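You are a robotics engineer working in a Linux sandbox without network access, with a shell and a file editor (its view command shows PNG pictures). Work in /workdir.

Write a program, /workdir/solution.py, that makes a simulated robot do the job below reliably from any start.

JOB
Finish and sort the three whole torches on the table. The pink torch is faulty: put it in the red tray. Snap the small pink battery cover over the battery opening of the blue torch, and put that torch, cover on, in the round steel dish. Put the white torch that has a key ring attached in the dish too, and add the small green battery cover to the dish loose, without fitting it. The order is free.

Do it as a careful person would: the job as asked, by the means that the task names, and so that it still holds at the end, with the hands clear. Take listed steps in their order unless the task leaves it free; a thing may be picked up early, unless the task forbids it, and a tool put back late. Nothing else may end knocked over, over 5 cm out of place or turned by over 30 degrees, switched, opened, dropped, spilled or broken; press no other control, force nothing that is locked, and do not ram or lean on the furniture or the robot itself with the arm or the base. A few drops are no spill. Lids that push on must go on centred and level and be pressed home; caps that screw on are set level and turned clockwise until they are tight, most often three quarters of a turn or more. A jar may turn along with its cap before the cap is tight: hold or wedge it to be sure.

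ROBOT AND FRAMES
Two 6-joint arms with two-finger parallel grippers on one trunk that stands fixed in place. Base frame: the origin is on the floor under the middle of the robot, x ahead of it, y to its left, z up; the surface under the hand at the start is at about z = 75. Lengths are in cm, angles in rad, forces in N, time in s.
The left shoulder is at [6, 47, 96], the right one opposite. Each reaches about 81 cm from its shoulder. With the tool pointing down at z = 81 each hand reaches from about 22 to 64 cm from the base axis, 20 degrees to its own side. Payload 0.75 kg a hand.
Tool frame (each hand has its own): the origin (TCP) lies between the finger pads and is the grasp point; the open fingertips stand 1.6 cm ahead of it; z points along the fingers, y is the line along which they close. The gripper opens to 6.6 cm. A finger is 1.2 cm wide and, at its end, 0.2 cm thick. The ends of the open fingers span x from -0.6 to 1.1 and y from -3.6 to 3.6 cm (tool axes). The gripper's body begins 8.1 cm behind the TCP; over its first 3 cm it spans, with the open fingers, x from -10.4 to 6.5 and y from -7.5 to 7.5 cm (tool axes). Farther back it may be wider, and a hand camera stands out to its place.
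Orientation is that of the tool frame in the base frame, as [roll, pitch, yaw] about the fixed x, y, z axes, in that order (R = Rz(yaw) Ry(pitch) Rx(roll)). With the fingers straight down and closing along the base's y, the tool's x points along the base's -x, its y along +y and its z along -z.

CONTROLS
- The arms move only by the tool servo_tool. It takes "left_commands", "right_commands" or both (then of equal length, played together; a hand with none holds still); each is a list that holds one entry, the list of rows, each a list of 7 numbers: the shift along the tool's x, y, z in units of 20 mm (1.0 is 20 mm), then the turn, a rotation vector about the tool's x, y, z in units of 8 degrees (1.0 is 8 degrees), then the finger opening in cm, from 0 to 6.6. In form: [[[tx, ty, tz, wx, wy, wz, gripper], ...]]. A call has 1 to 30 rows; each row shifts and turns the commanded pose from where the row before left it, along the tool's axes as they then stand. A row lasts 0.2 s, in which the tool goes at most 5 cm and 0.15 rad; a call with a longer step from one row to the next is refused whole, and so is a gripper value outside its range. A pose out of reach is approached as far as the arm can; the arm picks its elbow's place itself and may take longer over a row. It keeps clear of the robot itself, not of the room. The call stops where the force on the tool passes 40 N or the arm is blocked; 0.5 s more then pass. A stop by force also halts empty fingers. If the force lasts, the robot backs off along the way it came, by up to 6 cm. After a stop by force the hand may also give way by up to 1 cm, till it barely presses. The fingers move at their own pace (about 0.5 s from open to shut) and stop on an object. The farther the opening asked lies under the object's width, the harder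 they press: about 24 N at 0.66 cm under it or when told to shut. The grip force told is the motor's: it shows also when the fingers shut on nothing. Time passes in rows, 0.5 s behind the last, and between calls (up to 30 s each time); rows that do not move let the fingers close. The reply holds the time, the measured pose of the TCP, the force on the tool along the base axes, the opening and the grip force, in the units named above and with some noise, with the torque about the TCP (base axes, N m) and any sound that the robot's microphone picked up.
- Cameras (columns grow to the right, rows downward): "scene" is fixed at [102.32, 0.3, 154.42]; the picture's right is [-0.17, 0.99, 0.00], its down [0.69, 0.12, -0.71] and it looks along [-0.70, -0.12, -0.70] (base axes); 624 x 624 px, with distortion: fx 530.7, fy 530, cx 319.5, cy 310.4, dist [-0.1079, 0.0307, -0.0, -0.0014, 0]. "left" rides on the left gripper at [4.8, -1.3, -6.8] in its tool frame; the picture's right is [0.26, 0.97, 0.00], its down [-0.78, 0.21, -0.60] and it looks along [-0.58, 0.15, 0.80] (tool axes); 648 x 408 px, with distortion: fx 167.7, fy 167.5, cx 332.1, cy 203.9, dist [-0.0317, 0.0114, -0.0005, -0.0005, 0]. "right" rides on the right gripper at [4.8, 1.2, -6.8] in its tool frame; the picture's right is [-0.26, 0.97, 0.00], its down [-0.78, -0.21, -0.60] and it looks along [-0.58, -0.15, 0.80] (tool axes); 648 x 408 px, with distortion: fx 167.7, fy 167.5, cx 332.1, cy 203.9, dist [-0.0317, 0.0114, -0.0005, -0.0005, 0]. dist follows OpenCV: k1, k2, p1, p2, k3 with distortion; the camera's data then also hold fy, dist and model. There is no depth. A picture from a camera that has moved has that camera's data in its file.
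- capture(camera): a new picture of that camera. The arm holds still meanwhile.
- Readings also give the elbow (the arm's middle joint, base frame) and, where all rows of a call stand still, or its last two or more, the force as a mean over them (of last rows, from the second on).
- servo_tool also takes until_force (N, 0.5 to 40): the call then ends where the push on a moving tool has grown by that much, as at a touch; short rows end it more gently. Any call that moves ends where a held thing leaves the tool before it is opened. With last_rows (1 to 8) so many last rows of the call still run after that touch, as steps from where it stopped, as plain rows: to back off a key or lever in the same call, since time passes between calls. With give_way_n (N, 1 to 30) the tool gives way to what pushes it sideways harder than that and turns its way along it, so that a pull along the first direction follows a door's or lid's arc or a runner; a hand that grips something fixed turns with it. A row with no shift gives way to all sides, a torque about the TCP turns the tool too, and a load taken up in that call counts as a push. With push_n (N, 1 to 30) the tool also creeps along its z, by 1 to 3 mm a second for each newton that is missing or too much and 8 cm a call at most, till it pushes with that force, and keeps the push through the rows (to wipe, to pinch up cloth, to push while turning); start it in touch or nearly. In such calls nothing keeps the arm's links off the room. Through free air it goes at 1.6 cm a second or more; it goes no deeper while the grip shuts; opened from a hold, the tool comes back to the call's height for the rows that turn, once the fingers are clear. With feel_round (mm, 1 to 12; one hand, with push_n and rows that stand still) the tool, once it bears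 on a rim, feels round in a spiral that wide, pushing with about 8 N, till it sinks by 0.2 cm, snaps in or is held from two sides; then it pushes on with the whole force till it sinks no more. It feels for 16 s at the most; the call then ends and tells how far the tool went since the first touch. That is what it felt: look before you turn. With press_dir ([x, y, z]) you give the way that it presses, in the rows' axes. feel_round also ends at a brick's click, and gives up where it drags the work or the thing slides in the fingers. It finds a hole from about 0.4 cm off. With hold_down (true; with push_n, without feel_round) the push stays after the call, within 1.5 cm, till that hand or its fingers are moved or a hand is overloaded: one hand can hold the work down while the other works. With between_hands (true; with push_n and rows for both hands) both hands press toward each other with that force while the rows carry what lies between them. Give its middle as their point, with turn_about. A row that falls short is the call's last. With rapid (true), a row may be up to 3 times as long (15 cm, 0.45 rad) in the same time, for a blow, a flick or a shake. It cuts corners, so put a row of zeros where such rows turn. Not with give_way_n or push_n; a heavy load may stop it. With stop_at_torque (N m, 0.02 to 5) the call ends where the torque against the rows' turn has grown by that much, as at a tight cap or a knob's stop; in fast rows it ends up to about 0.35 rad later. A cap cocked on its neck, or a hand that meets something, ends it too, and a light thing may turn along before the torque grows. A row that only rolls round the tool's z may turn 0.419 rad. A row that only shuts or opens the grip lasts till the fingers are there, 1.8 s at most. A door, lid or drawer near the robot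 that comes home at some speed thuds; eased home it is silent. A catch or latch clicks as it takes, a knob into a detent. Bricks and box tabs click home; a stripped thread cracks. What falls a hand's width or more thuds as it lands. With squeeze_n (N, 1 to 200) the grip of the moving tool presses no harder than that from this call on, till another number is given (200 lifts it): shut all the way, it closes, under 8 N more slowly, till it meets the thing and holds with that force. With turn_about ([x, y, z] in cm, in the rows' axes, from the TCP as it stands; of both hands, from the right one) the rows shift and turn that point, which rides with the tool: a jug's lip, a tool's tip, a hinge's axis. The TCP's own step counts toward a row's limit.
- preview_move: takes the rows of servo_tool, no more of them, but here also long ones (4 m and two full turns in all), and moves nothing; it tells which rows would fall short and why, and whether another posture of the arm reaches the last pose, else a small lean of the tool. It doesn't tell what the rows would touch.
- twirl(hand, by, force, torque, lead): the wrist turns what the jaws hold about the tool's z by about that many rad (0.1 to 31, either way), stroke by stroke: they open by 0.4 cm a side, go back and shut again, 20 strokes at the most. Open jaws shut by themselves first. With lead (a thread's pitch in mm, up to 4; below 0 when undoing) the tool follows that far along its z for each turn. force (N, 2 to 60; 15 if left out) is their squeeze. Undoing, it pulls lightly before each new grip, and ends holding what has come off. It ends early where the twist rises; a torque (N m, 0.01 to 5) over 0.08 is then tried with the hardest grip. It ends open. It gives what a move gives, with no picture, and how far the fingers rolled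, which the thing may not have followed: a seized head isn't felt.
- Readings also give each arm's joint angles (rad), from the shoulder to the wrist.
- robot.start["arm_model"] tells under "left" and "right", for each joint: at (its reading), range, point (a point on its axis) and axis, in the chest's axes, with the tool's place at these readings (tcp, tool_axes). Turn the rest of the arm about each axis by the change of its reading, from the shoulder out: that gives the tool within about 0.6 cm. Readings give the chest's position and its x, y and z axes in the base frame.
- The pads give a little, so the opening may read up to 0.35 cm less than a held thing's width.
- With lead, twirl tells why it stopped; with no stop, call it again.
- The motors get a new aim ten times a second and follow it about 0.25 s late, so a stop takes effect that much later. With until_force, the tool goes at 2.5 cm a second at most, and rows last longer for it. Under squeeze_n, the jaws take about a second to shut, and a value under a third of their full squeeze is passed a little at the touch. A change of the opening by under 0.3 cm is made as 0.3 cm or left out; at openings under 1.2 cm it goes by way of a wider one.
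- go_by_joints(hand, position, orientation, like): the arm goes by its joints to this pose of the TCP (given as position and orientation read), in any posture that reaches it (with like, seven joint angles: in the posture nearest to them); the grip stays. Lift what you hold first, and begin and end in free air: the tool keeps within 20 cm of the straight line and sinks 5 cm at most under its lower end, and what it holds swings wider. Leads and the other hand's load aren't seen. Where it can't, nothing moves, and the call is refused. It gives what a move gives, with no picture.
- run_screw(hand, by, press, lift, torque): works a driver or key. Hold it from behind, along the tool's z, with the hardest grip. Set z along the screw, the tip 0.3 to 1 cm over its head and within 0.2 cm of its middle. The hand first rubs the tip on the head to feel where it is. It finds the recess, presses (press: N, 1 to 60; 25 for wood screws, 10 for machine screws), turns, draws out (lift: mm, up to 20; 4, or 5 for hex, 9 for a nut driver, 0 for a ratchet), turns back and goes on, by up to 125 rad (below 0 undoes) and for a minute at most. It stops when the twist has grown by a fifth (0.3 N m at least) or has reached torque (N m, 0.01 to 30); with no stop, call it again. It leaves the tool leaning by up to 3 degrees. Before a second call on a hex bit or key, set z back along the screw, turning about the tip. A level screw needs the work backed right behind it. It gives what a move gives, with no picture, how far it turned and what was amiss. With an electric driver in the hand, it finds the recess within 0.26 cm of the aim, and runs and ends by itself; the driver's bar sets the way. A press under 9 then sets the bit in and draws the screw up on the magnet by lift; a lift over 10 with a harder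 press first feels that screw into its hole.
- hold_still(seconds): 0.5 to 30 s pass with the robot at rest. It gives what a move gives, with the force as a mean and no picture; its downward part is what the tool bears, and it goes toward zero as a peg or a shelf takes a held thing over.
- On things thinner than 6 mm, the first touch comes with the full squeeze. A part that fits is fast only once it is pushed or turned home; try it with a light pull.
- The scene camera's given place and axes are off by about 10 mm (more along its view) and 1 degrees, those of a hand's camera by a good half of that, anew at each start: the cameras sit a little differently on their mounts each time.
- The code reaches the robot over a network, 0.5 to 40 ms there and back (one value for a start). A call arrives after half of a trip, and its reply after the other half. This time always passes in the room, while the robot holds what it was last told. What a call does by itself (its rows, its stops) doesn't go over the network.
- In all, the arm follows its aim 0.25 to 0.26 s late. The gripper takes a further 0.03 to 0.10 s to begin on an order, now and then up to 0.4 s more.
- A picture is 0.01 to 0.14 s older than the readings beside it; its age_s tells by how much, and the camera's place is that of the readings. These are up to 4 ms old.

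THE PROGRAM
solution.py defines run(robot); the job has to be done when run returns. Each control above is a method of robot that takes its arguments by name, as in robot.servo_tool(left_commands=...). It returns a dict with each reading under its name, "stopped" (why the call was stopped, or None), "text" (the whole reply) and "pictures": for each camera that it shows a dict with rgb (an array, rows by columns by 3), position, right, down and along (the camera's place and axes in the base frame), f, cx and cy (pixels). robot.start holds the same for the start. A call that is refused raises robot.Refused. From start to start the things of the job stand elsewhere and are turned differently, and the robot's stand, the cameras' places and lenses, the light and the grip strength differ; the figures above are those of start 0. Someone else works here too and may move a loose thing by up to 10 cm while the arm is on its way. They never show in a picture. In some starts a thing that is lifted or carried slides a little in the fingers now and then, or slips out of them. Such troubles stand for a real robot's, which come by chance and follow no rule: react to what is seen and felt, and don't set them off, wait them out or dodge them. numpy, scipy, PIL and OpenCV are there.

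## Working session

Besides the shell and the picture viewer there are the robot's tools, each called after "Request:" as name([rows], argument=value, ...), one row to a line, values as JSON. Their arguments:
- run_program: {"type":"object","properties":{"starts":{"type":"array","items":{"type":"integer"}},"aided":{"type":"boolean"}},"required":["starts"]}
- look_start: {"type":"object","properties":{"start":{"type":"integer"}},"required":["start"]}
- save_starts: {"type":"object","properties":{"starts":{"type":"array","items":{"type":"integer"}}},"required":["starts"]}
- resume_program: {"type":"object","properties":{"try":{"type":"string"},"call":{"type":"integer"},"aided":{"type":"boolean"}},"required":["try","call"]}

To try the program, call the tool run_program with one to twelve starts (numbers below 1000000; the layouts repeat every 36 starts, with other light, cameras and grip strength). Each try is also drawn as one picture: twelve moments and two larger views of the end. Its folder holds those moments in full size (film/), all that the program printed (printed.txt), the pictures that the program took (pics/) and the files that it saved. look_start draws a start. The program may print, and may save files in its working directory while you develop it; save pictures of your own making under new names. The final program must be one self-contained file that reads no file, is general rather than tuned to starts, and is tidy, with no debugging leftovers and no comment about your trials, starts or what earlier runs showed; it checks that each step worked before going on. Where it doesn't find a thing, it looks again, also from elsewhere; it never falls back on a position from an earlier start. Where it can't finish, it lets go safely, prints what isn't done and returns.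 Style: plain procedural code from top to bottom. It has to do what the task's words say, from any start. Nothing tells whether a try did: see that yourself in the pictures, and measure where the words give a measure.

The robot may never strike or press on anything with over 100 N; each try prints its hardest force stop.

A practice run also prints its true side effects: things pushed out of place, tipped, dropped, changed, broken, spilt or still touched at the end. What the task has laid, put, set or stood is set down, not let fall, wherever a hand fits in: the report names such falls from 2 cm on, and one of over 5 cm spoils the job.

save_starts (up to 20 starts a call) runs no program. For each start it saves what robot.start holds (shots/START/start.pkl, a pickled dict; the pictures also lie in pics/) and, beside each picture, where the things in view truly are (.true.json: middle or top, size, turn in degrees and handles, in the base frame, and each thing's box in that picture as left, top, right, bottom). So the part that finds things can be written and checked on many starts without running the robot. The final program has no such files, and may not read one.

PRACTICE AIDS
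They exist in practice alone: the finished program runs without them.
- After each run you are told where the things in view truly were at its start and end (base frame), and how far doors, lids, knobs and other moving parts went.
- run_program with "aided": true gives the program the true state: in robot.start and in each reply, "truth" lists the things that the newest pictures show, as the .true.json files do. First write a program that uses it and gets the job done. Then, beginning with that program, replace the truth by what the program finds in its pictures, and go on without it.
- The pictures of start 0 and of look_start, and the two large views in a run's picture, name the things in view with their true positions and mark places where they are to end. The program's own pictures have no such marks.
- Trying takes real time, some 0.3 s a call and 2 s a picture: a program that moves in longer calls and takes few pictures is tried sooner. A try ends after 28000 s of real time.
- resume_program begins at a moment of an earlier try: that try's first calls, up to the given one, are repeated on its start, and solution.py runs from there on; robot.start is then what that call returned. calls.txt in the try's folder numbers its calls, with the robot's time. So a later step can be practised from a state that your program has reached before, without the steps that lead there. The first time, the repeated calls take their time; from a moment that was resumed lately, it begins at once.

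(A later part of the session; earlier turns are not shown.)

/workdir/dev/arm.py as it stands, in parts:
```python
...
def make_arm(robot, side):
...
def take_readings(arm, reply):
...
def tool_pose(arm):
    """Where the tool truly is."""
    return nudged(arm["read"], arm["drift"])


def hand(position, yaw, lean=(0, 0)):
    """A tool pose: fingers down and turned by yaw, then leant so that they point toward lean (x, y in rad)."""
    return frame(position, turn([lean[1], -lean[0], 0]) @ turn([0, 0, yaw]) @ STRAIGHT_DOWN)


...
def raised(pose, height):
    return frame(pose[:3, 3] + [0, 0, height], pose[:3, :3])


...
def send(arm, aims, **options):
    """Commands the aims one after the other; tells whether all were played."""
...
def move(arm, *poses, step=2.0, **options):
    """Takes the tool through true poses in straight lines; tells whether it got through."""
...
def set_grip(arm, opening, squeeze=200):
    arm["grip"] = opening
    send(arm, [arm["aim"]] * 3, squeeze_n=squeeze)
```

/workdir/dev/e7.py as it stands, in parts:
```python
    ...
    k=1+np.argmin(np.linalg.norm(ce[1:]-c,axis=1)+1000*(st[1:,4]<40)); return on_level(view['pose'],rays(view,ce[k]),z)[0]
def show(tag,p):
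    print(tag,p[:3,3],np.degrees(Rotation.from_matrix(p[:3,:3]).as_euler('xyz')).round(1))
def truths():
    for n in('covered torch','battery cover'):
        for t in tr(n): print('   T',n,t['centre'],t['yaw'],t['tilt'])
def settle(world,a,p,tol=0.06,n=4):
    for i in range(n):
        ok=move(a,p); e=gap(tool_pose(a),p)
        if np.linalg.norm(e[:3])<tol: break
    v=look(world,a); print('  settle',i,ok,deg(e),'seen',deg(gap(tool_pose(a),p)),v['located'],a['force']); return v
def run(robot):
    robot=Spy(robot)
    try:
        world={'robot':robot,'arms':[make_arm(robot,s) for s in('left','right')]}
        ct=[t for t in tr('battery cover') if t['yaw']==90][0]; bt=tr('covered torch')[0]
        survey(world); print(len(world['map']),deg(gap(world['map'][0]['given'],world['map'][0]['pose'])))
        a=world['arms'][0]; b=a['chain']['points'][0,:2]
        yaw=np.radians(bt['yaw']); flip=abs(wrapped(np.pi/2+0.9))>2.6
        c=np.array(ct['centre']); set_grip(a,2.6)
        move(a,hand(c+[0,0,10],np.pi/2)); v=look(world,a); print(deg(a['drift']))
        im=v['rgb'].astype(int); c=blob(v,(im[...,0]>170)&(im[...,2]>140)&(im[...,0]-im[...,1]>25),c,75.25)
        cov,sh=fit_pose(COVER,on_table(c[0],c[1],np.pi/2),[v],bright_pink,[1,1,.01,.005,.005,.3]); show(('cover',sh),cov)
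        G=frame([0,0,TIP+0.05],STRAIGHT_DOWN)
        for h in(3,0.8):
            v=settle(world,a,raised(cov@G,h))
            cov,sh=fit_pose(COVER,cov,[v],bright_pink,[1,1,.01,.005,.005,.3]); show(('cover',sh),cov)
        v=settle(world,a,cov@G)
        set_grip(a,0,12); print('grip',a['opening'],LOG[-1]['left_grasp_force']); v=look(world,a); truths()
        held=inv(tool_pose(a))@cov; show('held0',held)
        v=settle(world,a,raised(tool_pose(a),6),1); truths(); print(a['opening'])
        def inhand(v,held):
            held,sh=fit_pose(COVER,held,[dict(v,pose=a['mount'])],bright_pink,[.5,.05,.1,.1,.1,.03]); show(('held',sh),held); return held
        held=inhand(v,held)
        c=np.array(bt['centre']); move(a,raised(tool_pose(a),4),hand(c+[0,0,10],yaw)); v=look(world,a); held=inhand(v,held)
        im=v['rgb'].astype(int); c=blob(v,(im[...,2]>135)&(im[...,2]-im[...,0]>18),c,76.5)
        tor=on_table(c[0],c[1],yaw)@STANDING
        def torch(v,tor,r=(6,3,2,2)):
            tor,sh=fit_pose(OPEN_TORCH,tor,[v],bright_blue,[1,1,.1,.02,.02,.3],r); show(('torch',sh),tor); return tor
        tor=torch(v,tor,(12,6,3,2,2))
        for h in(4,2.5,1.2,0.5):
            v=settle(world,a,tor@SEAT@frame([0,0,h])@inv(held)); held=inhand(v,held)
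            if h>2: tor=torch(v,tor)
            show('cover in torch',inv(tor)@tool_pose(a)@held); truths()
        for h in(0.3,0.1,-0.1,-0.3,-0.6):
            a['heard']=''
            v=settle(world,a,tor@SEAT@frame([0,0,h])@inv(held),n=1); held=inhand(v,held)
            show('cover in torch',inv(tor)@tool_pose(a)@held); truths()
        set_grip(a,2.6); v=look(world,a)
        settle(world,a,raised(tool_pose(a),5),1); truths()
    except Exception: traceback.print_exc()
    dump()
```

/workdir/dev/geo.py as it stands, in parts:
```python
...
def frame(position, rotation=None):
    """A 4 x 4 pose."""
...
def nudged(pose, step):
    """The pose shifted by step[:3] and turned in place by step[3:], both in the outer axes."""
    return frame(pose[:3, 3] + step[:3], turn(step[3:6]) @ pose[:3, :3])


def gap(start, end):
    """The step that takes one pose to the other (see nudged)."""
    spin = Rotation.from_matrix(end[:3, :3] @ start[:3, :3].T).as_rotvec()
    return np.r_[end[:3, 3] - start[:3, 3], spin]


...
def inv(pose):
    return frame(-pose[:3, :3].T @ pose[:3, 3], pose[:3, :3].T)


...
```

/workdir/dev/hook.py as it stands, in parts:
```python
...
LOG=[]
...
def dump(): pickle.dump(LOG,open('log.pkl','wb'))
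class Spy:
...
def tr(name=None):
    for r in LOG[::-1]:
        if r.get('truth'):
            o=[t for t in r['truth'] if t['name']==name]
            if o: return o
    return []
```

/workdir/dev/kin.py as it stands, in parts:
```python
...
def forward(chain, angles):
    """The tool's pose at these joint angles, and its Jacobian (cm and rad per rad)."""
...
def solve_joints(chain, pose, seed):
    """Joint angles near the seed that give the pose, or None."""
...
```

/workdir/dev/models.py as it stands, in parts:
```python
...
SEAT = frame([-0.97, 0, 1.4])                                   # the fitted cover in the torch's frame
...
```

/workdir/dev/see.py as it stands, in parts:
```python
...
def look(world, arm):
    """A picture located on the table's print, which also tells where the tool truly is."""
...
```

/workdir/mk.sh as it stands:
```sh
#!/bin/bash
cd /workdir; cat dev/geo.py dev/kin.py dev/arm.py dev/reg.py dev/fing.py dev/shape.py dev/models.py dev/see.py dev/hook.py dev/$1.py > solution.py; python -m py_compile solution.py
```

```bash
cd /workdir; cat > dev/e8.py <<'E'
def run(robot):
    robot=Spy(robot)
    try:
        a=make_arm(robot,'left'); ch=a['chain']
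        move(a,hand([30,10,90],0)); move(a,hand([30,10,82],0))
        u=solve_joints(ch,a['aim'],a['joints']); q0=a['joints'].copy(); u0=u.copy()
        def go(du,n=1):
            nonlocal u
            aims=[forward(ch,u+du*(k+1)/n)[0] for k in range(n)]; u=u+du; send(a,aims)
            w=np.r_[a['force']/100,LOG[-1]['left_wrist_torque']]
            print(((u-u0)*1e3).round(1),((a['joints']-q0)*1e3).round(1),(forward(ch,a['joints'])[1].T@w).round(2))
        def hold(s):
            take_readings(a,robot.hold_still(seconds=s)); print('hold',s,((a['joints']-q0)*1e3).round(1))
        hold(1);hold(3)
        for j,st,n in((1,.002,16),(2,.002,10),(3,.002,10)):
            d=np.zeros(6); d[j]=st
            for k in range(n): go(d)
            hold(3)
            for k in range(2*n): go(-d)
            hold(3)
            go(d*n,4)
        d=np.array([1,2,1.5,1.5,1,1])*1e-3
        for k in range(16): go(d)
        hold(3)
        for k in range(30): go(-d)
        hold(3)
    except Exception: traceback.print_exc()
    dump()
E
./mk.sh e8
```

```text
(no output)
```

Request:
run_program(starts=[0], aided=true)

```text
start 0: the program ran to its end; ended at 158 s after 169 calls; force stops 0; side effects: none; picture: runs/010_start0/film.png
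truly, at the start (base frame, cm): torch middle [47.0, 13.6, 76.5], turned 27.0 degrees; red reject tray middle [25.6, 23.2, 76.7], turned 152.0 degrees; covered torch middle [24.8, 6.5, 76.5], turned -31.0 degrees; steel parts dish middle [41.7, -13.1, 76.7], turned -73.0 degrees; battery cover middle [21.7, -24.2, 75.2], turned 134.0 degrees; torch middle [64.9, -22.9, 76.2], turned -69.0 degrees; battery cover middle [35.0, 10.0, 75.2], turned 90.0 degrees; index card middle [51.0, -57.0, 75.1], turned 90.0 degrees; microfibre cloth middle [29.8, -66.3, 75.3], its own corners [[40.6, -76.5, 75.3], [40.1, -56.1, 75.3], [19.5, -56.5, 75.3], [20.0, -76.9, 75.4]], 100% lying open; hair tie middle [66.7, -36.2, 81.1], turned 90.0 degrees; mating upper half middle [57.0, 13.8, 75.7], turned 41.0 degrees; tuck box lid middle [67.0, -37.0, 80.4], turned to -0.0 degrees (shut 0.0, open 150.0); sponge middle [64.5, -56.0, 76.6]; lower shell middle [58.5, 9.9, 75.7], turned 71.0 degrees; light module middle [58.4, 3.9, 75.7], turned -131.0 degrees; tuck box middle [66.7, -37.0, 77.7], turned 90.0 degrees
truly, at the end (base frame, cm): torch middle [47.0, 13.6, 76.5], turned 27.0 degrees; red reject tray middle [25.6, 23.2, 76.7], turned 152.0 degrees; covered torch middle [24.8, 6.5, 76.5], turned -31.0 degrees; steel parts dish middle [41.7, -13.1, 76.7], turned -73.0 degrees; battery cover middle [21.7, -24.2, 75.2], turned 134.0 degrees; torch middle [64.9, -22.9, 76.2], turned -69.0 degrees; battery cover middle [35.0, 10.0, 75.2], turned 90.0 degrees; mating upper half middle [57.0, 13.8, 75.7], turned 41.0 degrees; lower shell middle [58.5, 9.9, 75.7], turned 71.0 degrees; light module middle [58.4, 3.9, 75.7], turned -131.0 degrees; light module middle [58.1, -2.0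, 75.5], turned -96.0 degrees; light module middle [61.6, 2.3, 75.7], turned -106.0 degrees; index card middle [51.0, -57.0, 75.1], turned 90.0 degrees; mating upper half middle [63.0, 9.3, 75.7], turned -166.0 degrees; light module middle [62.3, -0.5, 75.7], turned 59.0 degrees; mating upper half middle [64.1, 6.3, 75.9], turned 112.0 degrees
truly, parts that move: tuck box lid turns from 0 (shut) to 150 (open) degrees: -0 at the start, -0 to -0 on the way, -0 at the end
.48 3.18 0.08 1.47 0.01]
[ 9.  18.  13.5 13.5  9.   9. ] [ 7.9 16.8 10.1 16.4 17.3  4. ] [-0.25  1.96  3.61  0.04  1.58  0.06]
[ 8. 16. 12. 12.  8.  8.] [ 7.1 15.5  7.8 16.9 16.5  3. ] [0.03 1.8  3.74 0.1  1.58 0.05]
[ 7.  14.  10.5 10.5  7.   7. ] [ 6.9 16.6  5.8 13.5 14.5  5.8] [ 0.45  0.7  -0.93  0.28 -0.58  0.06]
[ 6. 12.  9.  9.  6.  6.] [ 6.2 15.6  7.1 14.8 12.5  4.4] [ 0.44  1.59  0.46  0.28 -0.25  0.05]
[ 5.  10.   7.5  7.5  5.   5. ] [ 2.9 15.1  7.1 14.7 12.9  3.1] [-0.02  2.76  2.73  0.15  0.78  0.11]
[4. 8. 6. 6. 4. 4.] [ 0.5 14.7  7.4 15.3  6.6 -8.6] [ 0.33  1.41 -0.79  0.15 -0.92  0.02]
[3.  6.  4.5 4.5 3.  3. ] [-0.3 14.8  6.2 15.3  7.5 -7.4] [0.49 2.96 3.02 0.31 0.69 0.06]
[2. 4. 3. 3. 2. 2.] [-0.4 15.5  4.9  8.7  3.5 -6.8] [ 0.08  1.68 -0.54  0.1  -0.73 -0.  ]
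[1.  2.  1.5 1.5 1.  1. ] [-2.2 14.5  5.1  8.   1.6 -6. ] [0.29 2.79 2.37 0.24 0.41 0.07]
[ 0.  0.  0. -0.  0.  0.] [-2.1 13.9  4.4  1.5  1.8 -6.1] [0.39 3.06 2.24 0.24 0.5  0.04]
[-1.  -2.  -1.5 -1.5 -1.  -1. ] [-2.4 14.2 -2.7  2.1  4.2 -6.8] [ 0.07  3.04  1.64  0.01 -0.17 -0.02]
[-2. -4. -3. -3. -2. -2.] [-2.2 12.7 -0.8  1.4  1.  -6.2] [ 0.51  2.15  0.47  0.16 -0.54 -0.02]
[-3.  -6.  -4.5 -4.5 -3.  -3. ] [-3.4 10.5 -3.   0.3 -2.4 -7.8] [ 0.39  2.11 -0.62  0.27 -0.93  0.09]
[-4. -8. -6. -6. -4. -4.] [-4.1  9.7 -6.9 -1.3 -1.2 -6.6] [-0.03  3.42  2.21  0.15 -0.1   0.1 ]
[ -5.  -10.   -7.5  -7.5  -5.   -5. ] [-4.3  6.8 -7.4 -5.4  0.  -6.3] [-0.1   2.56  0.2   0.08 -0.91  0.03]
[ -6. -12.  -9.  -9.  -6.  -6.] [ -6.7   2.9 -10.   -3.    1.8 -11.2] [ 0.5   1.95 -1.34  0.1  -1.4  -0.01]
[ -7.  -14.  -10.5 -10.5  -7.   -7. ] [ -7.7   1.4 -12.2  -7.7   0.5 -11.5] [0.03 3.21 2.69 0.07 0.38 0.  ]
[ -8. -16. -12. -12.  -8.  -8.] [ -8.9  -0.4 -16.5  -4.9   3.3 -16.5] [ 0.22  2.27 -0.73 -0.01 -1.02 -0.03]
[ -9.  -18.  -13.5 -13.5  -9.   -9. ] [-10.5  -0.2 -18.9  -8.5   4.6 -17.9] [-0.11  3.4   2.09  0.05  0.04  0.02]
[-10. -20. -15. -15. -10. -10.] [-10.6  -3.5 -17.7  -9.1  -3.3 -16.9] [-0.43  1.83 -0.18  0.02 -0.49  0.1 ]
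[-11.  -22.  -16.5 -16.5 -11.  -11. ] [-11.6  -3.5 -20.1  -9.1  -0.9 -17.9] [ 0.5   2.86  1.17  0.26 -0.38  0.06]
[-12. -24. -18. -18. -12. -12.] [-15.6  -8.3 -20.5  -8.5  -1.5 -21.3] [ 0.13  2.14 -0.66  0.18 -0.93  0.07]
[-13.  -26.  -19.5 -19.5 -13.  -13. ] [-16.1  -9.9 -23.6  -9.5  -1.  -21.4] [0.17 3.13 2.12 0.27 0.09 0.14]
[-14. -28. -21. -21. -14. -14.] [-17.  -10.1 -27.6  -8.8  -1.3 -20.8] [ 0.31  2.35 -0.42  0.21 -0.86  0.05]
hold 3 [-17.3 -13.9 -26.1 -10.7  -3.6 -20.1]
```

```bash
cd /workdir; cat runs/010*/printed.txt | tr -s ' ' | cut -c1-150 | head -120
```

```text
hold 1 [ 0.6 0.4 -4.4 -1.4 2.1 1.2]
hold 3 [ 0.7 -0.1 -5.9 0.6 1.5 0.1]
[0. 2. 0. 0. 0. 0.] [ 0.8 0.1 -6.3 0.6 1.7 0.2] [ 0.37 0.66 1.51 0.05 0.77 -0.06]
[0. 4. 0. 0. 0. 0.] [ 0.8 -0.1 -6.3 0.6 2. 0.2] [-0.13 0.05 0.53 0.03 0.26 0.02]
[0. 6. 0. 0. 0. 0.] [ 1.9 0. -6.5 0.6 2.1 1.4] [-0.22 -0.67 -0.75 0.02 -0.11 0.04]
[0. 8. 0. 0. 0. 0.] [ 2.1 0.1 -6.2 0.6 1.7 1.6] [-0. -0.4 -0.53 0.11 -0.05 0.03]
[ 0. 10. 0. 0. 0. 0.] [ 1.8 -0. -6.1 -1.8 2.8 4.8] [-0.41 -0.06 2.05 -0.09 1.1 -0.01]
[ 0. 12. 0. 0. 0. 0.] [ 1.8 0.2 -6. -1.8 2.5 4.8] [-0.18 -0.24 1.36 -0.02 0.93 0. ]
[ 0. 14. 0. 0. 0. 0.] [ 2.1 1.4 -5.7 -2.1 3.3 5.3] [ 0.04 1.01 4.14 -0.09 2.13 -0.05]
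[ 0. 16. 0. 0. 0. 0.] [ 1.5 5.4 -7.3 -1.3 3.6 4.3] [ 0.21 0.18 3.27 0. 2.13 -0.02]
[ 0. 18. 0. 0. 0. 0.] [ 1.5 5.8 -7.1 -1.3 3.1 4.3] [-0.29 -1.61 -0.07 -0.24 0.86 -0.05]
[ 0. 20. 0. 0. 0. 0.] [ 1.9 6.8 -6.2 -1.3 1. 4.7] [ 0.24 -1.52 0.03 0.02 0.88 -0.02]
[ 0. 22. 0. 0. 0. 0.] [ 1.3 12.4 -4.9 -0.4 -1.6 3.5] [ 0.23 0.69 4.18 -0.04 2.47 -0.05]
[ 0. 24. 0. 0. 0. 0.] [ 0.9 12.7 -5.4 -0.4 -1.3 3.1] [ 0.03 -0.69 0.78 -0.12 0.78 -0.04]
[ 0. 26. 0. 0. 0. 0.] [ 1.5 13.7 -6.7 -1.7 0.7 4.5] [-0.21 -1.01 -0.59 -0.21 0.23 -0.08]
[ 0. 28. 0. 0. 0. 0.] [ 0.8 13.5 -5.9 1.7 -0.5 1.8] [ 0.31 -1.15 0.25 0.04 0.57 -0.02]
[ 0. 30. 0. 0. 0. 0.] [ 0.9 13.3 -5.2 1.7 -1. 1.9] [-0.17 -1.07 0.01 -0.2 0.38 -0.05]
[ 0. 32. 0. 0. 0. 0.] [ 0.8 19.2 -6.1 0.9 4.2 2.3] [-0.32 0.51 3.9 -0.15 2.15 -0.03]
hold 3 [ 0.9 23.7 -11.3 1.6 7.7 1.9]
[ 0. 30. 0. 0. 0. 0.] [ 1. 23.9 -11.7 1.6 7.9 2. ] [-0.61 0.25 3.21 -0.2 1.82 0.02]
[ 0. 28. 0. 0. 0. 0.] [ 1.2 23.8 -11.5 0.9 5.1 2.7] [ 0.03 -0.87 -0.31 0.06 0.45 0.02]
[ 0. 26. 0. 0. 0. 0.] [ 1.8 23.5 -10.6 0.9 4.4 3.2] [-0.7 -1.8 -2.44 -0.24 -0.73 -0.01]
[ 0. 24. 0. 0. 0. 0.] [ 1.6 23.5 -10.2 0.9 4. 3.1] [-0.82 -0.98 -1.25 -0.22 -0.56 0.03]
[ 0. 22. 0. 0. 0. 0.] [ 2.3 23.7 -10.4 -0.4 5.8 4.5] [-0.55 0.76 1.66 -0.11 0.5 0.03]
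[ 0. 20. 0. 0. 0. 0.] [ 1.8 23.5 -10.6 1. 8. 3.2] [-0.11 0.82 1.16 -0.03 0.39 0. ]
[ 0. 18. 0. 0. 0. 0.] [ 1.8 23.5 -10.6 1. 8. 3.2] [ 0.14 0.82 -0. -0.04 -0.21 -0.02]
[ 0. 16. 0. 0. 0. 0.] [ 1.8 23.5 -10.6 1. 8. 3.2] [-0.13 -0.48 -2.59 -0.14 -1.53 -0.02]
[ 0. 14. 0. 0. 0. 0.] [ 1.6 23.1 -10.3 1. 8.1 3. ] [ 0.08 1.04 0.17 -0.08 -0.55 -0.02]
[ 0. 12. 0. 0. 0. 0.] [ 1.2 22.6 -5.7 0.9 0.4 2.7] [-0.38 -0.16 -3.51 -0.04 -2.05 0.04]
[ 0. 10. 0. 0. 0. 0.] [ 1.1 22.4 -5.3 0.9 0.2 2.6] [-0.15 0.89 -1.27 0.06 -1.2 0.04]
[0. 8. 0. 0. 0. 0.] [ 1.2 22.4 -5.8 0.9 0.7 2.7] [-0.37 2.14 0.4 -0.01 -0.76 0.08]
[0. 6. 0. 0. 0. 0.] [ 1.4 22.9 -7.3 0.3 6.2 3.2] [0.28 3.22 2.92 0.24 0.45 0.03]
[0. 4. 0. 0. 0. 0.] [ 2. 21.7 -6.8 0.3 6.9 3.8] [ 0.21 2.9 1.14 0.11 -0.29 0.02]
[0. 2. 0. 0. 0. 0.] [ 1.9 21.7 -7.6 0.3 7.7 3.7] [ 0.31 1.77 -0.19 0.04 -0.51 -0.03]
[0. 0. 0. 0. 0. 0.] [ 1.5 21.8 -8.2 0.3 8.2 5.3] [-0.19 1.35 -1.93 -0.06 -1.52 0.05]
[ 0. -2. 0. 0. 0. 0.] [ 1.4 21.7 -8.9 0.3 9. 5.2] [ 0.49 2.47 0.76 0.14 -0.51 0.01]
[ 0. -4. 0. 0. 0. 0.] [ 0.7 19.8 -6.7 0.6 6.5 4.3] [ 0.23 3.29 1.49 0.08 -0.54 0.02]
[ 0. -6. 0. 0. 0. 0.] [ 1.8 13.3 -7.7 2.2 6.5 6.5] [ 0.01 1.37 -1.9 -0.14 -1.49 -0.06]
[ 0. -8. 0. 0. 0. 0.] [ 2. 13.2 -8.7 2.2 7.6 6.8] [ 0.19 2.02 -1.04 -0. -1.38 -0.01]
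[ 0. -10. 0. 0. 0. 0.] [ 1.3 13. -9.2 2.2 8.3 4.1] [ 0.24 2.23 0.14 -0.03 -0.81 -0.07]
[ 0. -12. 0. 0. 0. 0.] [ 0.1 11.8 -9. 3.5 7.6 2.1] [ 0.3 1.84 -1.51 -0.01 -1.72 -0.02]
[ 0. -14. 0. 0. 0. 0.] [-0.4 9.6 -9.9 -1.7 8. 2.6] [-0.15 0.81 -3.1 0.05 -2.13 0.03]
[ 0. -16. 0. 0. 0. 0.] [ -0.4 8.6 -10.3 -3.7 8.2 3.8] [-0.33 2.57 0.11 -0.04 -0.97 0.03]
[ 0. -18. 0. 0. 0. 0.] [-0.7 3. -9.9 -0.7 4.1 3.7] [ 0.04 0.99 -3.28 -0.06 -2.27 -0.01]
[ 0. -20. 0. 0. 0. 0.] [-0.9 2.4 -9.6 -0.1 3.6 3.2] [-0.29 1.02 -3. -0.25 -2.25 -0.08]
[ 0. -22. 0. 0. 0. 0.] [-0.9 2. -9.7 -0.1 4.1 3.2] [-0.01 0.96 -2.98 -0.1 -2.18 -0.03]
[ 0. -24. 0. 0. 0. 0.] [-1. 0.3 -8.6 1.2 3. 2.2] [-0.28 1.42 -2.28 -0.26 -2.12 -0.08]
[ 0. -26. 0. 0. 0. 0.] [ -0.2 0.9 -11.8 -0.1 7.3 3.8] [-0.04 2.57 0.14 -0.1 -1.17 -0.03]
[ 0. -28. 0. 0. 0. 0.] [ -0.7 0.4 -12.1 1.3 10. 2.6] [-0.25 3.38 2.06 -0.17 -0.21 -0.01]
[ 0. -30. 0. 0. 0. 0.] [ -1.8 -6.2 -10.3 4.7 7. -9.8] [-0.09 1.75 -1.97 -0.1 -1.71 -0.02]
[ 0. -32. 0. 0. 0. 0.] [-1.4 -7.8 -9.5 4. 5. -9. ] [-0.08 1.98 -1.56 -0.11 -1.74 -0.02]
hold 3 [ -2.1 -9.5 -9.3 5.4 4.9 -10.5]
[0. 0. 0. 0. 0. 0.] [-1.5 -9.3 -8.3 2.2 2.1 -2.9] [ 0.39 -0.35 0.97 0.04 0.45 -0.04]
[0. 0. 2. 0. 0. 0.] [-1.7 -9.4 -7.8 2.3 1.6 -6.3] [ 0.52 -1.74 -1.89 0.13 -0.62 -0. ]
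[0. 0. 4. 0. 0. 0.] [-1.6 -9.7 -2.8 2. 2.8 -6. ] [ 0.5 -1.51 -2.21 0.12 -0.71 0.02]
[0. 0. 6. 0. 0. 0.] [ -1.8 -10.2 0.1 2.3 -1.8 -6.4] [ 0.44 -2.08 -2.95 0.08 -0.9 -0.04]
[0. 0. 8. 0. 0. 0.] [-1.1 -9.5 2.9 0.6 -1.4 -4.7] [ 0.42 -2.07 -3.02 0.06 -0.94 -0.01]
[ 0. 0. 10. 0. 0. 0.] [-1.3 -9.4 3.5 -2.8 -1.5 -2.9] [-0.29 -1.24 -0.67 -0.04 -0.08 0. ]
[ 0. 0. 12. 0. 0. 0.] [ -1.7 -10.1 3.9 -0.7 -0.2 -2.5] [ 0.11 -0.23 0.78 -0.06 0.32 -0.02]
[ 0. 0. 14. 0. 0. 0.] [ -1.6 -10.3 4.6 -0.7 -0.7 -2.4] [-0.38 -0.93 -0.11 -0.25 0.22 -0.05]
[ 0. 0. 16. 0. 0. 0.] [-1.7 -9. 6.4 -0. -1. -2.9] [-0.06 -1.67 -2.18 -0.13 -0.73 -0.03]
[ 0. 0. 18. 0. 0. 0.] [-1.5 -9. 8. 1.4 -0.7 -3.5] [-0.23 -1.45 -2.18 -0.18 -0.95 -0.04]
[ 0. 0. 20. 0. 0. 0.] [-1.4 -9.6 10.6 1. -0.5 -3.2] [-0.43 -2.05 -2.56 -0.29 -0.84 -0.03]
hold 3 [-1.8 -8.2 11.4 1.8 0.1 -4. ]
[ 0. 0. 18. 0. 0. 0.] [-1.7 -8.3 12.1 1.8 -0.4 -3.9] [ 0.42 -0.74 0.14 0.06 0.46 -0.01]
[ 0. 0. 16. 0. 0. 0.] [-1.7 -8.3 12.1 1.8 -0.4 -3.9] [ 0.08 0.56 2.64 -0.07 1.35 -0.04]
[ 0. 0. 14. 0. 0. 0.] [-1.8 -8. 11.4 1.8 -0.1 -4. ] [0.25 0.91 3.77 0.05 1.91 0. ]
[ 0. 0. 12. 0. 0. 0.] [-1.8 -7.6 10.8 1.8 0.1 -4. ] [-0.36 0.16 2.72 -0.04 1.85 0.03]
[ 0. 0. 10. 0. 0. 0.] [-1.7 -7.6 10.3 1.8 0.6 -3.9] [-0.52 1.11 3.57 -0.13 1.84 0.01]
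[0. 0. 8. 0. 0. 0.] [-2. -6.8 5.3 1.1 2.1 -3.8] [-0.64 1.48 4.36 -0.14 2.07 0.03]
[0. 0. 6. 0. 0. 0.] [-1.4 -7.7 2.5 1.4 3.6 -3.4] [-0.15 1.27 4.49 0.02 2.24 0.03]
[0. 0. 4. 0. 0. 0.] [-1.6 -8.1 -0.9 1.3 3.7 -3.6] [-0.4 1.28 4.43 -0.06 2.28 0.02]
[0. 0. 2. 0. 0. 0.] [-1.6 -7.9 -2.1 1.3 4.7 -3.6] [-0.46 1.45 3.97 -0.11 2.04 0.01]
[0. 0. 0. 0. 0. 0.] [-0.7 -6.8 -7.3 1.3 5.2 -2.7] [0.07 0.82 4.52 0.13 2.49 0.03]
[ 0. 0. -2. 0. 0. 0.] [-0.8 -6.4 -7.9 1.3 5.4 -2.8] [-0.17 0.87 3.76 0.05 2.15 0.05]
[ 0. 0. -4. 0. 0. 0.] [-0.4 -6.3 -8.5 0.2 5.4 -1.8] [-0.35 1.34 3.82 -0.03 2.01 0.06]
[ 0. 0. -6. 0. 0. 0.] [-1.2 -7.4 -6.9 2.2 2.4 -3.7] [-0.2 1.01 3.45 0.02 1.86 0.02]
[ 0. 0. -8. 0. 0. 0.] [-1.2 -6.3 -8.5 2.9 2. -4.1] [ 0.28 0.6 1.82 0.01 1.29 -0.02]
[ 0. 0. -10. 0. 0. 0.] [-1. -6.2 -9. 2.9 2.5 -4. ] [ 0.05 0.91 3.16 -0.08 2.01 -0.02]
[ 0. 0. -12. 0. 0. 0.] [ -1. -5.8 -10.1 2.9 3.2 -3.9] [-0.04 1.16 3.29 -0.15 1.77 -0.07]
[ 0. 0. -14. 0. 0. 0.] [ -1.6 -6.9 -13.7 2.8 0.6 -2.3] [-0.06 0.53 3.01 -0.16 1.87 -0.04]
[ 0. 0. -16. 0. 0. 0.] [ -1.1 -5.9 -17.5 1.4 1.4 -1.1] [ 0.59 1.16 4.18 0.11 2.28 -0.04]
[ 0. 0. -18. 0. 0. 0.] [ -1.5 -5.5 -20.1 1.5 3.7 -3.7] [ 0.63 1.88 4.2 0.14 1.83 -0.04]
[ 0. 0. -20. 0. 0. 0.] [ -2.3 -7.2 -18.7 2.8 2.3 -5.3] [ 0.06 0.18 0.64 -0.07 0.7 -0.02]
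hold 3 [ -3. -6.2 -20.9 2.8 3.5 -3.8]
[0. 0. 0. 0. 0. 0.] [-2.4 -5.6 -8.9 2.6 4. -2.9] [ 0.46 -1.29 -2.8 0.08 -1.22 -0. ]
[0. 0. 0. 2. 0. 0.] [-3. -5.2 -9.2 4.7 5. -4.8] [ 0.39 -1.68 -3.11 0.07 -1.27 -0. ]
[0. 0. 0. 4. 0. 0.] [-3. -6. -3.1 4.7 3.2 -4.9] [ 0.02 -1.31 -3.21 -0.09 -1.41 -0.03]
[0. 0. 0. 6. 0. 0.] [-2.5 -6.6 -1.1 4. -0.9 -4. ] [-0.39 -1.46 -2.97 -0.27 -1.14 -0.07]
[0. 0. 0. 8. 0. 0.] [-1.8 -6.6 -0.7 4. -1.3 -5.4] [-0.34 -0.38 -0.08 -0.25 0.25 -0.07]
[ 0. 0. 0. 10. 0. 0.] [-2.1 -5.5 -3.4 11.1 4.1 -4.4] [ 0.09 1.38 4. -0.11 1.88 -0.08]
[ 0. 0. 0. 12. 0. 0.] [-1.9 -5.5 -3.9 11.1 4.6 -4.3] [ 0.04 0.63 2.38 -0.12 1.16 -0.08]
[ 0. 0. 0. 14. 0. 0.] [-1.8 -5.3 -4.3 11.1 4.7 -2.2] [-0.01 0.99 3.34 -0.18 1.57 -0.08]
[ 0. 0. 0. 16. 0. 0.] [-1.9 -5.9 -4. 19.5 3.6 -6.1] [-0.01 -0.48 -0.27 -0.06 0.23 -0.01]
[ 0. 0. 0. 18. 0. 0.] [-1.7 -5.4 -4.8 21.6 5. -6. ] [ 0.45 -0.44 -0.62 0.05 0.05 -0.05]
[ 0. 0. 0. 20. 0. 0.] [-1.9 -5.3 -5. 21.6 5.1 -6.1] [ 0.42 -0.3 -0.68 0.07 -0.05 -0. ]
hold 3 [-2.3 -5.8 -3.3 22.9 2.2 -8.4]
[ 0. 0. 0. 18. 0. 0.] [-2.3 -5.8 -3.3 22.9 2.2 -8.4] [-0.1 0.07 -0.16 -0.17 -0.07 -0.04]
[ 0. 0. 0. 16. 0. 0.] [ -3.4 -5.7 -3.5 23. 2.3 -10.5] [ 0.43 0.59 1.01 0.05 0.44 -0.04]
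[ 0. 0. 0. 14. 0. 0.] [ -3.9 -5.8 -3.7 23. 2.7 -11. ] [ 0.43 0.38 1.13 0.03 0.75 -0.03]
[ 0. 0. 0. 12. 0. 0.] [-3.6 -5.3 -4.6 14.1 3.1 -5.7] [-0.01 0.61 1.01 0.1 0.45 0.04]
[ 0. 0. 0. 10. 0. 0.] [-3.6 -5.7 -3.9 13.1 2.3 -5.1] [-0.39 -0.5 -1.03 -0.04 -0.22 0.03]
[0. 0. 0. 8. 0. 0.] [-3.4 -5.7 -3.6 13.1 1.9 -4.9] [ 0.11 -0.18 -0.29 0.15 0.1 0.04]
[0. 0. 0. 6. 0. 0.] [-3.4 -5.7 -3.6 13.1 1.9 -4.9] [ 0.02 -0.48 -0.34 0.12 0.14 0.01]
[0. 0. 0. 4. 0. 0.] [-3.4 -5.3 -4.2 13.1 2.2 -5. ] [0.22 0.51 0.96 0.24 0.6 0.06]
[0. 0. 0. 2. 0. 0.] [-3.4 -5.3 -4.2 13.1 2.2 -5. ] [-0.16 0.17 1.13 0.06 0.82 0.08]
[ 0. 0. 0. -0. 0. 0.] [-3.8 -5.8 -3. 4. 0.2 -5.2] [-0.16 0.21 0.85 0.09 0.66 0.07]
[ 0. 0. 0. -2. 0. 0.] [-3.7 -5.5 -3.4 4. 0.3 -5.1] [-0.32 -0.01 0.73 0.03 0.66 0.07]
[ 0. 0. 0. -4. 0. 0.] [-3.7 -5.7 -3.5 4. 0.6 -7.3] [-0.2 0.43 1.08 0.07 0.69 0.09]
[ 0. 0. 0. -6. 0. 0.] [-3.9 -5.6 -3.8 4. 0.7 -7.5] [0.02 0.36 0.49 0.16 0.16 0.11]
[ 0. 0. 0. -8. 0. 0.] [-3.8 -5.3 -4.2 4. 0.9 -7.3] [-0.4 0.23 0.74 -0.06 0.56 0.05]
[ 0. 0. 0. -10. 0. 0.] [-3.7 -5.3 -4.6 -3.7 1.9 -5.8] [-0.23 0.16 0.57 0.01 0.47 0.06]
[ 0. 0. 0. -12. 0. 0.] [-2.8 -5.7 -3.9 -5.8 0.5 -5.8] [-0.28 -0.31 -0.19 0.06 0.15 0.08]
[ 0. 0. 0. -14. 0. 0.] [-2.8 -5.7 -3.9 -5.8 0.5 -5.8] [-0. -0.81 -0.51 0.15 0.13 0.11]
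[ 0. 0. 0. -16. 0. 0.] [-2.8 -5.5 -3.9 -5.8 0.2 -5.8] [-0.33 -0.41 -0.2 0.1 0.19 0.14]
[ 0. 0. 0. -18. 0. 0.] [ -3.4 -4.1 -5.5 -13.5 1. -5.8] [-0.3 0.27 0.94 0.04 0.65 0.07]
[ 0. 0. 0. -20. 0. 0.] [ -3.4 -4.3 -5.6 -13.5 1.3 -5.8] [ 0.19 -0.65 -0.76 0.04 -0.29 -0.02]
hold 3 [ -3.4 -3.9 -5.4 -14.2 1.6 -5.4]
[ 0. 0. 0. -0. 0. 0.] [-3.9 -4.5 -3.3 -3.7 -0.3 -7. ] [-0.13 -1.04 -1.84 -0.23 -0.6 -0.12]
[1. 2. 1.5 1.5 1. 1. ] [-3.5 -5.7 -1.1 2. -2.9 -7.9] [ 0.19 -0.69 -0.97 -0.04 -0.46 -0.07]
```

```bash
cd /workdir; cat > dev/e8.py <<'E'
def run(robot):
    robot=Spy(robot)
    try:
        a=make_arm(robot,'left'); ch=a['chain']
        for P in (hand([30,10,82],0),hand([38,5,82],1.2)):
          for gain,rg in ((0.7,0.3),(0.35,0.15)):
            move(a,raised(P,8)); move(a,raised(P,1))
            E=[]
            for k in range(24):
                tgt=raised(P,max(1-0.1*k,-0.6))
                e=gap(a['read'],tgt); e[3:]*=rg/gain; e[2]*=0.8/gain
                send(a,[nudged(a['aim'],gain*e)]); E.append(gap(tgt,a['read'])*[10,10,10,57,57,57])
            E=np.array(E); print(gain,rg); print(E[:,:3].T.round(1)); print(E[4:].std(0))
          W=[]
          for k in range(8):
            take_readings(a,robot.hold_still(seconds=1)); W.append(a['read'][:3,3]*10)
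          print('wander',(np.array(W)-W[0]).T.round(1))
    except Exception: traceback.print_exc()
    dump()
E
./mk.sh e8
```

```text
(no output)
```

Request:
run_program(starts=[0], aided=true)

```text
start 0: the program ran to its end; ended at 117 s after 120 calls; force stops 0; side effects: none; picture: runs/011_start0/film.png
truly, at the start (base frame, cm): torch middle [47.0, 13.6, 76.5], turned 27.0 degrees; red reject tray middle [25.6, 23.2, 76.7], turned 152.0 degrees; covered torch middle [24.8, 6.5, 76.5], turned -31.0 degrees; steel parts dish middle [41.7, -13.1, 76.7], turned -73.0 degrees; battery cover middle [21.7, -24.2, 75.2], turned 134.0 degrees; torch middle [64.9, -22.9, 76.2], turned -69.0 degrees; battery cover middle [35.0, 10.0, 75.2], turned 90.0 degrees; index card middle [51.0, -57.0, 75.1], turned 90.0 degrees; microfibre cloth middle [29.8, -66.3, 75.3], its own corners [[40.6, -76.5, 75.3], [40.1, -56.1, 75.3], [19.5, -56.5, 75.3], [20.0, -76.9, 75.4]], 100% lying open; hair tie middle [66.7, -36.2, 81.1], turned 90.0 degrees; mating upper half middle [57.0, 13.8, 75.7], turned 41.0 degrees; tuck box lid middle [67.0, -37.0, 80.4], turned to -0.0 degrees (shut 0.0, open 150.0); sponge middle [64.5, -56.0, 76.6]; lower shell middle [58.5, 9.9, 75.7], turned 71.0 degrees; light module middle [58.4, 3.9, 75.7], turned -131.0 degrees; tuck box middle [66.7, -37.0, 77.7], turned 90.0 degrees
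truly, at the end (base frame, cm): torch middle [47.0, 13.6, 76.5], turned 27.0 degrees; red reject tray middle [25.6, 23.2, 76.7], turned 152.0 degrees; covered torch middle [24.8, 6.5, 76.5], turned -31.0 degrees; steel parts dish middle [41.7, -13.1, 76.7], turned -73.0 degrees; battery cover middle [21.7, -24.2, 75.2], turned 134.0 degrees; torch middle [64.9, -22.9, 76.2], turned -69.0 degrees; battery cover middle [35.0, 10.0, 75.2], turned 90.0 degrees; light module middle [58.4, 3.9, 75.7], turned -131.0 degrees; mating upper half middle [57.0, 13.8, 75.7], turned 41.0 degrees; lower shell middle [58.5, 9.9, 75.7], turned 71.0 degrees; light module middle [58.1, -2.0, 75.5], turned -96.0 degrees; light module middle [61.6, 2.3, 75.7], turned -106.0 degrees; light module middle [62.3, -0.5, 75.7], turned 59.0 degrees; mating upper half middle [63.0, 9.3, 75.7], turned -166.0 degrees; mating upper half middle [64.1, 6.3, 75.9], turned 112.0 degrees; light module middle [62.0, -5.9, 75.5], turned -80.0 degrees
truly, parts that move: tuck box lid turns from 0 (shut) to 150 (open) degrees: -0 at the start, -0 to -0 on the way, -0 at the end
0.7 0.3
[[ 0.9  1.8  0.5  0.  -0.1 -0.4 -0.1  0.5  0.6  0.1 -0.3  0.8 -0.6 -1.  -0.9 -0.6  0.2  0.4 -0.2 -0.3 -0.5 -0.8 -1.4 -0.9]
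 [ 0.2 -1.4 -1.7 -1.8 -1.6 -0.9 -0.2  0.6  1.   1.6  1.7  0.7  0.  -0.3 -0.9 -0.9 -1.9 -1.9  0.2  0.3  0.7  1.1  2.8  2.4]
 [ 3.   3.7  2.5  2.7  1.8  0.1 -0.6 -0.2  0.2 -1.5 -1.5  0.3  0.9  0.9  0.7  0.3  0.4  0.  -1.9 -2.1 -2.1 -2.1 -1.9 -1. ]]
[0.572 1.305 1.178 0.321 0.213 0.147]
0.35 0.15
[[ 1.9  1.6  1.4  0.7 -0.1 -0.6 -0.6 -0.8 -1.  -0.8 -0.9  0.   0.2  0.4  0.2  0.2 -0.2 -0.7 -0.6 -0.5 -0.7 -0.6 -0.5 -0.4]
 [-1.1 -1.5 -1.7 -1.4 -0.6 -0.3 -0.3  0.3  0.4  0.1  0.1  0.  -0.3 -0.7 -1.8 -1.8 -0.7 -0.2 -0.1  1.1  1.4  1.1  1.1  1. ]
 [ 0.6  0.7  1.6  1.4  0.6  1.4  2.3  0.8  0.3  1.2 -0.5  0.5  0.6  0.1  0.9  1.1 -1.1 -1.5 -1.5 -1.5 -1.4 -0.8 -0.5 -0.4]]
[0.406 0.866 1.087 0.279 0.201 0.111]
wander [[ 0.   0.2  0.4  0.5  0.4  0.5  0.6  0.7]
 [ 0.  -0.1 -0.3 -0.4 -0.6 -0.7 -0.7 -0.8]
 [ 0.   0.2  0.3  0.4  0.7  0.8  0.8  0.9]]
0.7 0.3
[[-0.4  0.7  1.4  1.  -0.4 -1.4 -0.2  0.6  0.8  0.8  0.5  0.   0.   0.2  0.4  0.2 -0.1 -1.4 -1.4 -1.8 -0.3  0.5  0.6  0.7]
 [ 0.1 -1.3 -2.1 -2.2 -0.3  0.5  1.   0.5  0.3  0.1 -0.8 -0.5 -0.4 -0.5 -0.9 -0.6 -0.4  1.4  1.5  2.1  0.9 -0.3 -0.4 -0.5]
 [ 2.2  5.   3.8  1.3 -1.3 -1.6  0.2 -0.2 -0.2  0.8  1.8  0.3  1.   1.3  2.   0.7 -0.6 -3.6 -3.6 -3.1 -1.   0.4  0.6  0.7]]
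[0.791 0.833 1.612 0.26  0.189 0.049]
0.35 0.15
[[ 0.1  0.1  0.   0.   1.   0.8  1.7  0.2  0.  -1.6 -1.7 -1.4 -0.7 -0.3 -0.1 -0.1  0.2  0.3  0.6  0.6  0.6  0.5  0.5  0.5]
 [ 1.3  1.3  1.1 -0.2 -1.3 -2.1 -3.  -1.8 -1.4  0.7  0.9  0.2 -0.4  0.4  0.   0.  -0.2 -0.3 -0.6 -0.5 -0.5 -0.2 -0.2 -0.1]
 [-0.3  0.8  1.9  2.8  3.6  4.3  4.8  0.7  0.5 -2.8 -1.4  0.5  0.7  0.5  0.3  1.  -0.1 -0.1 -0.2 -0.4 -0.5 -0.6 -0.7 -0.8]]
[0.849 0.939 1.799 0.318 0.291 0.048]
wander [[ 0.  -0.1 -0.1  0.7  0.5  0.3  0.2  0.1]
 [ 0.   0.1  0.   0.9  1.   1.1  1.   1. ]
 [ 0.  -0.2 -0.3 -1.4 -1.6 -1.9 -1.9 -2.1]]
```

```bash
cd /workdir; python - <<'E'
s=open('dev/e7.py').read()
s=s.replace("v=settle(world,a,cov@G)\n","v=settle(world,a,raised(cov@G,-0.3),n=1)\n")
s=s.replace("        c=np.array(ct['centre']); set_grip(a,2.6)\n","""        pt=[t for t in tr('torch') if t['tilt']<50][0]
        move(a,hand(np.array(pt['centre'])+[0,0,10],0),hand(np.array(pt['centre'])+[0,0,4],0)); look(world,a); move(a,raised(tool_pose(a),6))
        c=np.array(ct['centre']); set_grip(a,2.6)
""")
s=s.replace("def show(tag,p):\n    print(tag,","def show(tag,p):\n    print(tag if isinstance(tag,str) else '%s %.2f'%tag,")
s=s.replace("for t in tr(n): print(","for t in tr(n):\n            if t['centre'][1]>-10: print(")
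s=s.replace("""        for h in(0.3,0.1,-0.1,-0.3,-0.6):
            a['heard']=''
            v=settle(world,a,tor@SEAT@frame([0,0,h])@inv(held),n=1); held=inhand(v,held)
            show('cover in torch',inv(tor)@tool_pose(a)@held); truths()
""","""        pickle.dump(dict(map=[{k:w[k] for k in('rgb','lens','dist','pose','given')} for w in world['map']],arms=[{k:x for k,x in b.items() if k!='robot'} for b in world['arms']],tor=tor,held=held),open('state.pkl','wb')); print('STATE',len(LOG)-1)
        for h in np.arange(0.45,-0.5,-0.1):
            tgt=tor@SEAT@frame([0,0,h])@inv(held)
            e=gap(tool_pose(a),tgt); e[3:]*=0.15; e[:2]*=0.4; e[2]=max(e[2]*0.8,-0.25)
            send(a,[nudged(a['aim'],e)]); v=look(world,a); held2=inhand(v,held); print(h,a['force'])
            show('cover in torch',inv(tor)@tool_pose(a)@held2); truths()
""")
open('dev/e7.py','w').write(s)
E
./mk.sh e7
```

```text
(no output)
```

Request:
run_program(starts=[0], aided=true)

```text
start 0: the program ran to its end; ended at 146 s after 88 calls; force stops 0; side effects: none; picture: runs/012_start0/film.png
truly, at the start (base frame, cm): torch middle [47.0, 13.6, 76.5], turned 27.0 degrees; red reject tray middle [25.6, 23.2, 76.7], turned 152.0 degrees; covered torch middle [24.8, 6.5, 76.5], turned -31.0 degrees; steel parts dish middle [41.7, -13.1, 76.7], turned -73.0 degrees; battery cover middle [21.7, -24.2, 75.2], turned 134.0 degrees; torch middle [64.9, -22.9, 76.2], turned -69.0 degrees; battery cover middle [35.0, 10.0, 75.2], turned 90.0 degrees; index card middle [51.0, -57.0, 75.1], turned 90.0 degrees; microfibre cloth middle [29.8, -66.3, 75.3], its own corners [[40.6, -76.5, 75.3], [40.1, -56.1, 75.3], [19.5, -56.5, 75.3], [20.0, -76.9, 75.4]], 100%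 lying open; hair tie middle [66.7, -36.2, 81.1], turned 90.0 degrees; mating upper half middle [57.0, 13.8, 75.7], turned 41.0 degrees; tuck box lid middle [67.0, -37.0, 80.4], turned to -0.0 degrees (shut 0.0, open 150.0); sponge middle [64.5, -56.0, 76.6]; lower shell middle [58.5, 9.9, 75.7], turned 71.0 degrees; light module middle [58.4, 3.9, 75.7], turned -131.0 degrees; tuck box middle [66.7, -37.0, 77.7], turned 90.0 degrees
truly, at the end (base frame, cm): torch middle [47.0, 13.6, 76.5], turned 27.0 degrees; red reject tray middle [25.6, 23.2, 76.7], turned 152.0 degrees; covered torch middle [23.4, 4.0, 76.2], turned -27.0 degrees; steel parts dish middle [41.7, -13.1, 76.7], turned -73.0 degrees; battery cover middle [21.7, -24.2, 75.2], turned 134.0 degrees; torch middle [64.9, -22.9, 76.2], turned -69.0 degrees; battery cover middle [23.9, 6.9, 75.2], turned 20.0 degrees; mating upper half middle [57.0, 13.8, 75.7], turned 41.0 degrees; light module middle [58.4, 3.9, 75.7], turned -131.0 degrees; lower shell middle [58.5, 9.9, 75.7], turned 71.0 degrees; light module middle [58.1, -2.0, 75.5], turned -96.0 degrees; hair tie middle [66.7, -36.2, 81.1], turned 90.0 degrees; light module middle [61.6, 2.3, 75.7], turned -106.0 degrees; tuck box lid middle [67.0, -37.0, 80.4], turned to -0.0 degrees (shut 0.0, open 150.0); index card middle [51.0, -57.0, 75.1], turned 90.0 degrees; light module middle [62.3, -0.5, 75.7], turned 59.0 degrees
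truly, parts that move: tuck box lid turns from 0 (shut) to 150 (open) degrees: -0 at the start, -0 to -0 on the way, -0 at the end; press ram slides from 0 (shut) to 52 (open) mm: -0 at the start, -0 to -0 on the way, -0 at the end; screwdriver direction slider slides from 0 (shut) to 7 (open) mm: 0 at the start, 0 to 0 on the way, 0 at the end; press lever turns from 0 (shut) to 100 (open) degrees: -0 at the start, -0 to -0 on the way, -0 at the end; torch button slides from 0 (shut) to 1 (open) mm: -0 at the start, -0 to -0 on the way, -0 at the end
5.1 12.  -0.5]
cover in torch [-0.986 -0.019  1.988] [2.8 6.9 2.1]
   T covered torch [23.4, 4.0, 76.3] -29.0 115
   T battery cover [24.2, 6.7, 79.0] -27.0 18
held 0.70 [-0.055 -0.01   1.603] [ 173.     2.9 -178.3]
0.35 [-5.8 14.8  2. ]
cover in torch [-0.869 -0.114  2.097] [2.6 6.4 2. ]
   T covered torch [23.5, 4.2, 76.2] -28.0 105
   T battery cover [24.2, 6.6, 79.0] -27.0 17
held 0.71 [-0.053 -0.009  1.602] [ 173.1    2.7 -178.4]
0.24999999999999994 [-7.2 16.1  2.4]
cover in torch [-0.793 -0.111  2.004] [3.  6.5 2.1]
   T covered torch [23.5, 4.2, 76.2] -28.0 105
   T battery cover [24.3, 6.6, 78.9] -27.0 17
held 0.72 [-0.051 -0.008  1.598] [ 173.5    2.6 -178.4]
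0.1499999999999999 [-7.8 16.5  2.1]
cover in torch [-0.753 -0.118  1.766] [3.9 6.7 2.2]
   T covered torch [23.5, 4.2, 76.2] -28.0 105
   T battery cover [24.2, 6.6, 78.6] -27.0 18
held 0.73 [-0.052 -0.007  1.599] [ 173.2    2.6 -178.5]
0.04999999999999988 [-3.8 10.1  3. ]
cover in torch [-0.74  -0.089  1.673] [3.9 6.7 2.2]
   T covered torch [23.5, 4.2, 76.2] -28.0 105
   T battery cover [24.3, 6.6, 78.6] -27.0 18
held 0.71 [-0.049 -0.01   1.594] [ 174.3    2.5 -178.2]
-0.05000000000000021 [-5.7 15.5  3.6]
cover in torch [-0.795 -0.053  1.396] [5.3 7.1 2. ]
   T covered torch [23.5, 4.2, 76.2] -28.0 105
   T battery cover [24.2, 6.7, 78.2] -27.0 18
held 0.72 [-0.045 -0.01   1.591] [ 174.1    2.5 -178.4]
-0.1500000000000002 [-6.  12.7  4.2]
cover in torch [-0.763 -0.09   1.234] [5.3 7.1 2.2]
   T covered torch [23.5, 4.2, 76.2] -28.0 105
   T battery cover [24.2, 6.6, 78.1] -27.0 18
held 0.73 [-0.048 -0.007  1.594] [ 173.5    2.5 -178.5]
-0.25000000000000017 [-4.6 10.4  3.4]
cover in torch [-0.745 -0.08   1.199] [4.8 6.9 2.7]
   T covered torch [23.5, 4.2, 76.2] -28.0 105
   T battery cover [24.3, 6.6, 78.1] -27.0 18
held 0.72 [-0.047 -0.009  1.593] [ 173.7    2.5 -178.4]
-0.35000000000000026 [ 0.3 -1.   4.6]
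cover in torch [-0.742 -0.095  1.171] [5.2 6.8 2.5]
   T covered torch [23.5, 4.2, 76.2] -28.0 105
   T battery cover [24.2, 6.6, 78.1] -27.0 18
held 0.73 [-0.046 -0.009  1.588] [ 173.9    2.5 -178.3]
-0.45000000000000034 [-5.5 14.7  2.7]
cover in torch [-0.791 -0.029  0.896] [5.7 7.  2.5]
   T covered torch [23.5, 4.2, 76.2] -28.0 105
   T battery cover [24.2, 6.8, 77.7] -27.0 19
  settle 0 True [ 0.07 -0.16  0.15  0.   -0.03 -0.07] seen [ 0.11 -0.17  0.15 -0.01 -0.01 -0.05] True [-2.7  7.1 -2.5]
   T covered torch [23.4, 4.0, 76.2] -27.0 105
   T battery cover [23.9, 6.9, 75.2] 20.0 0
```

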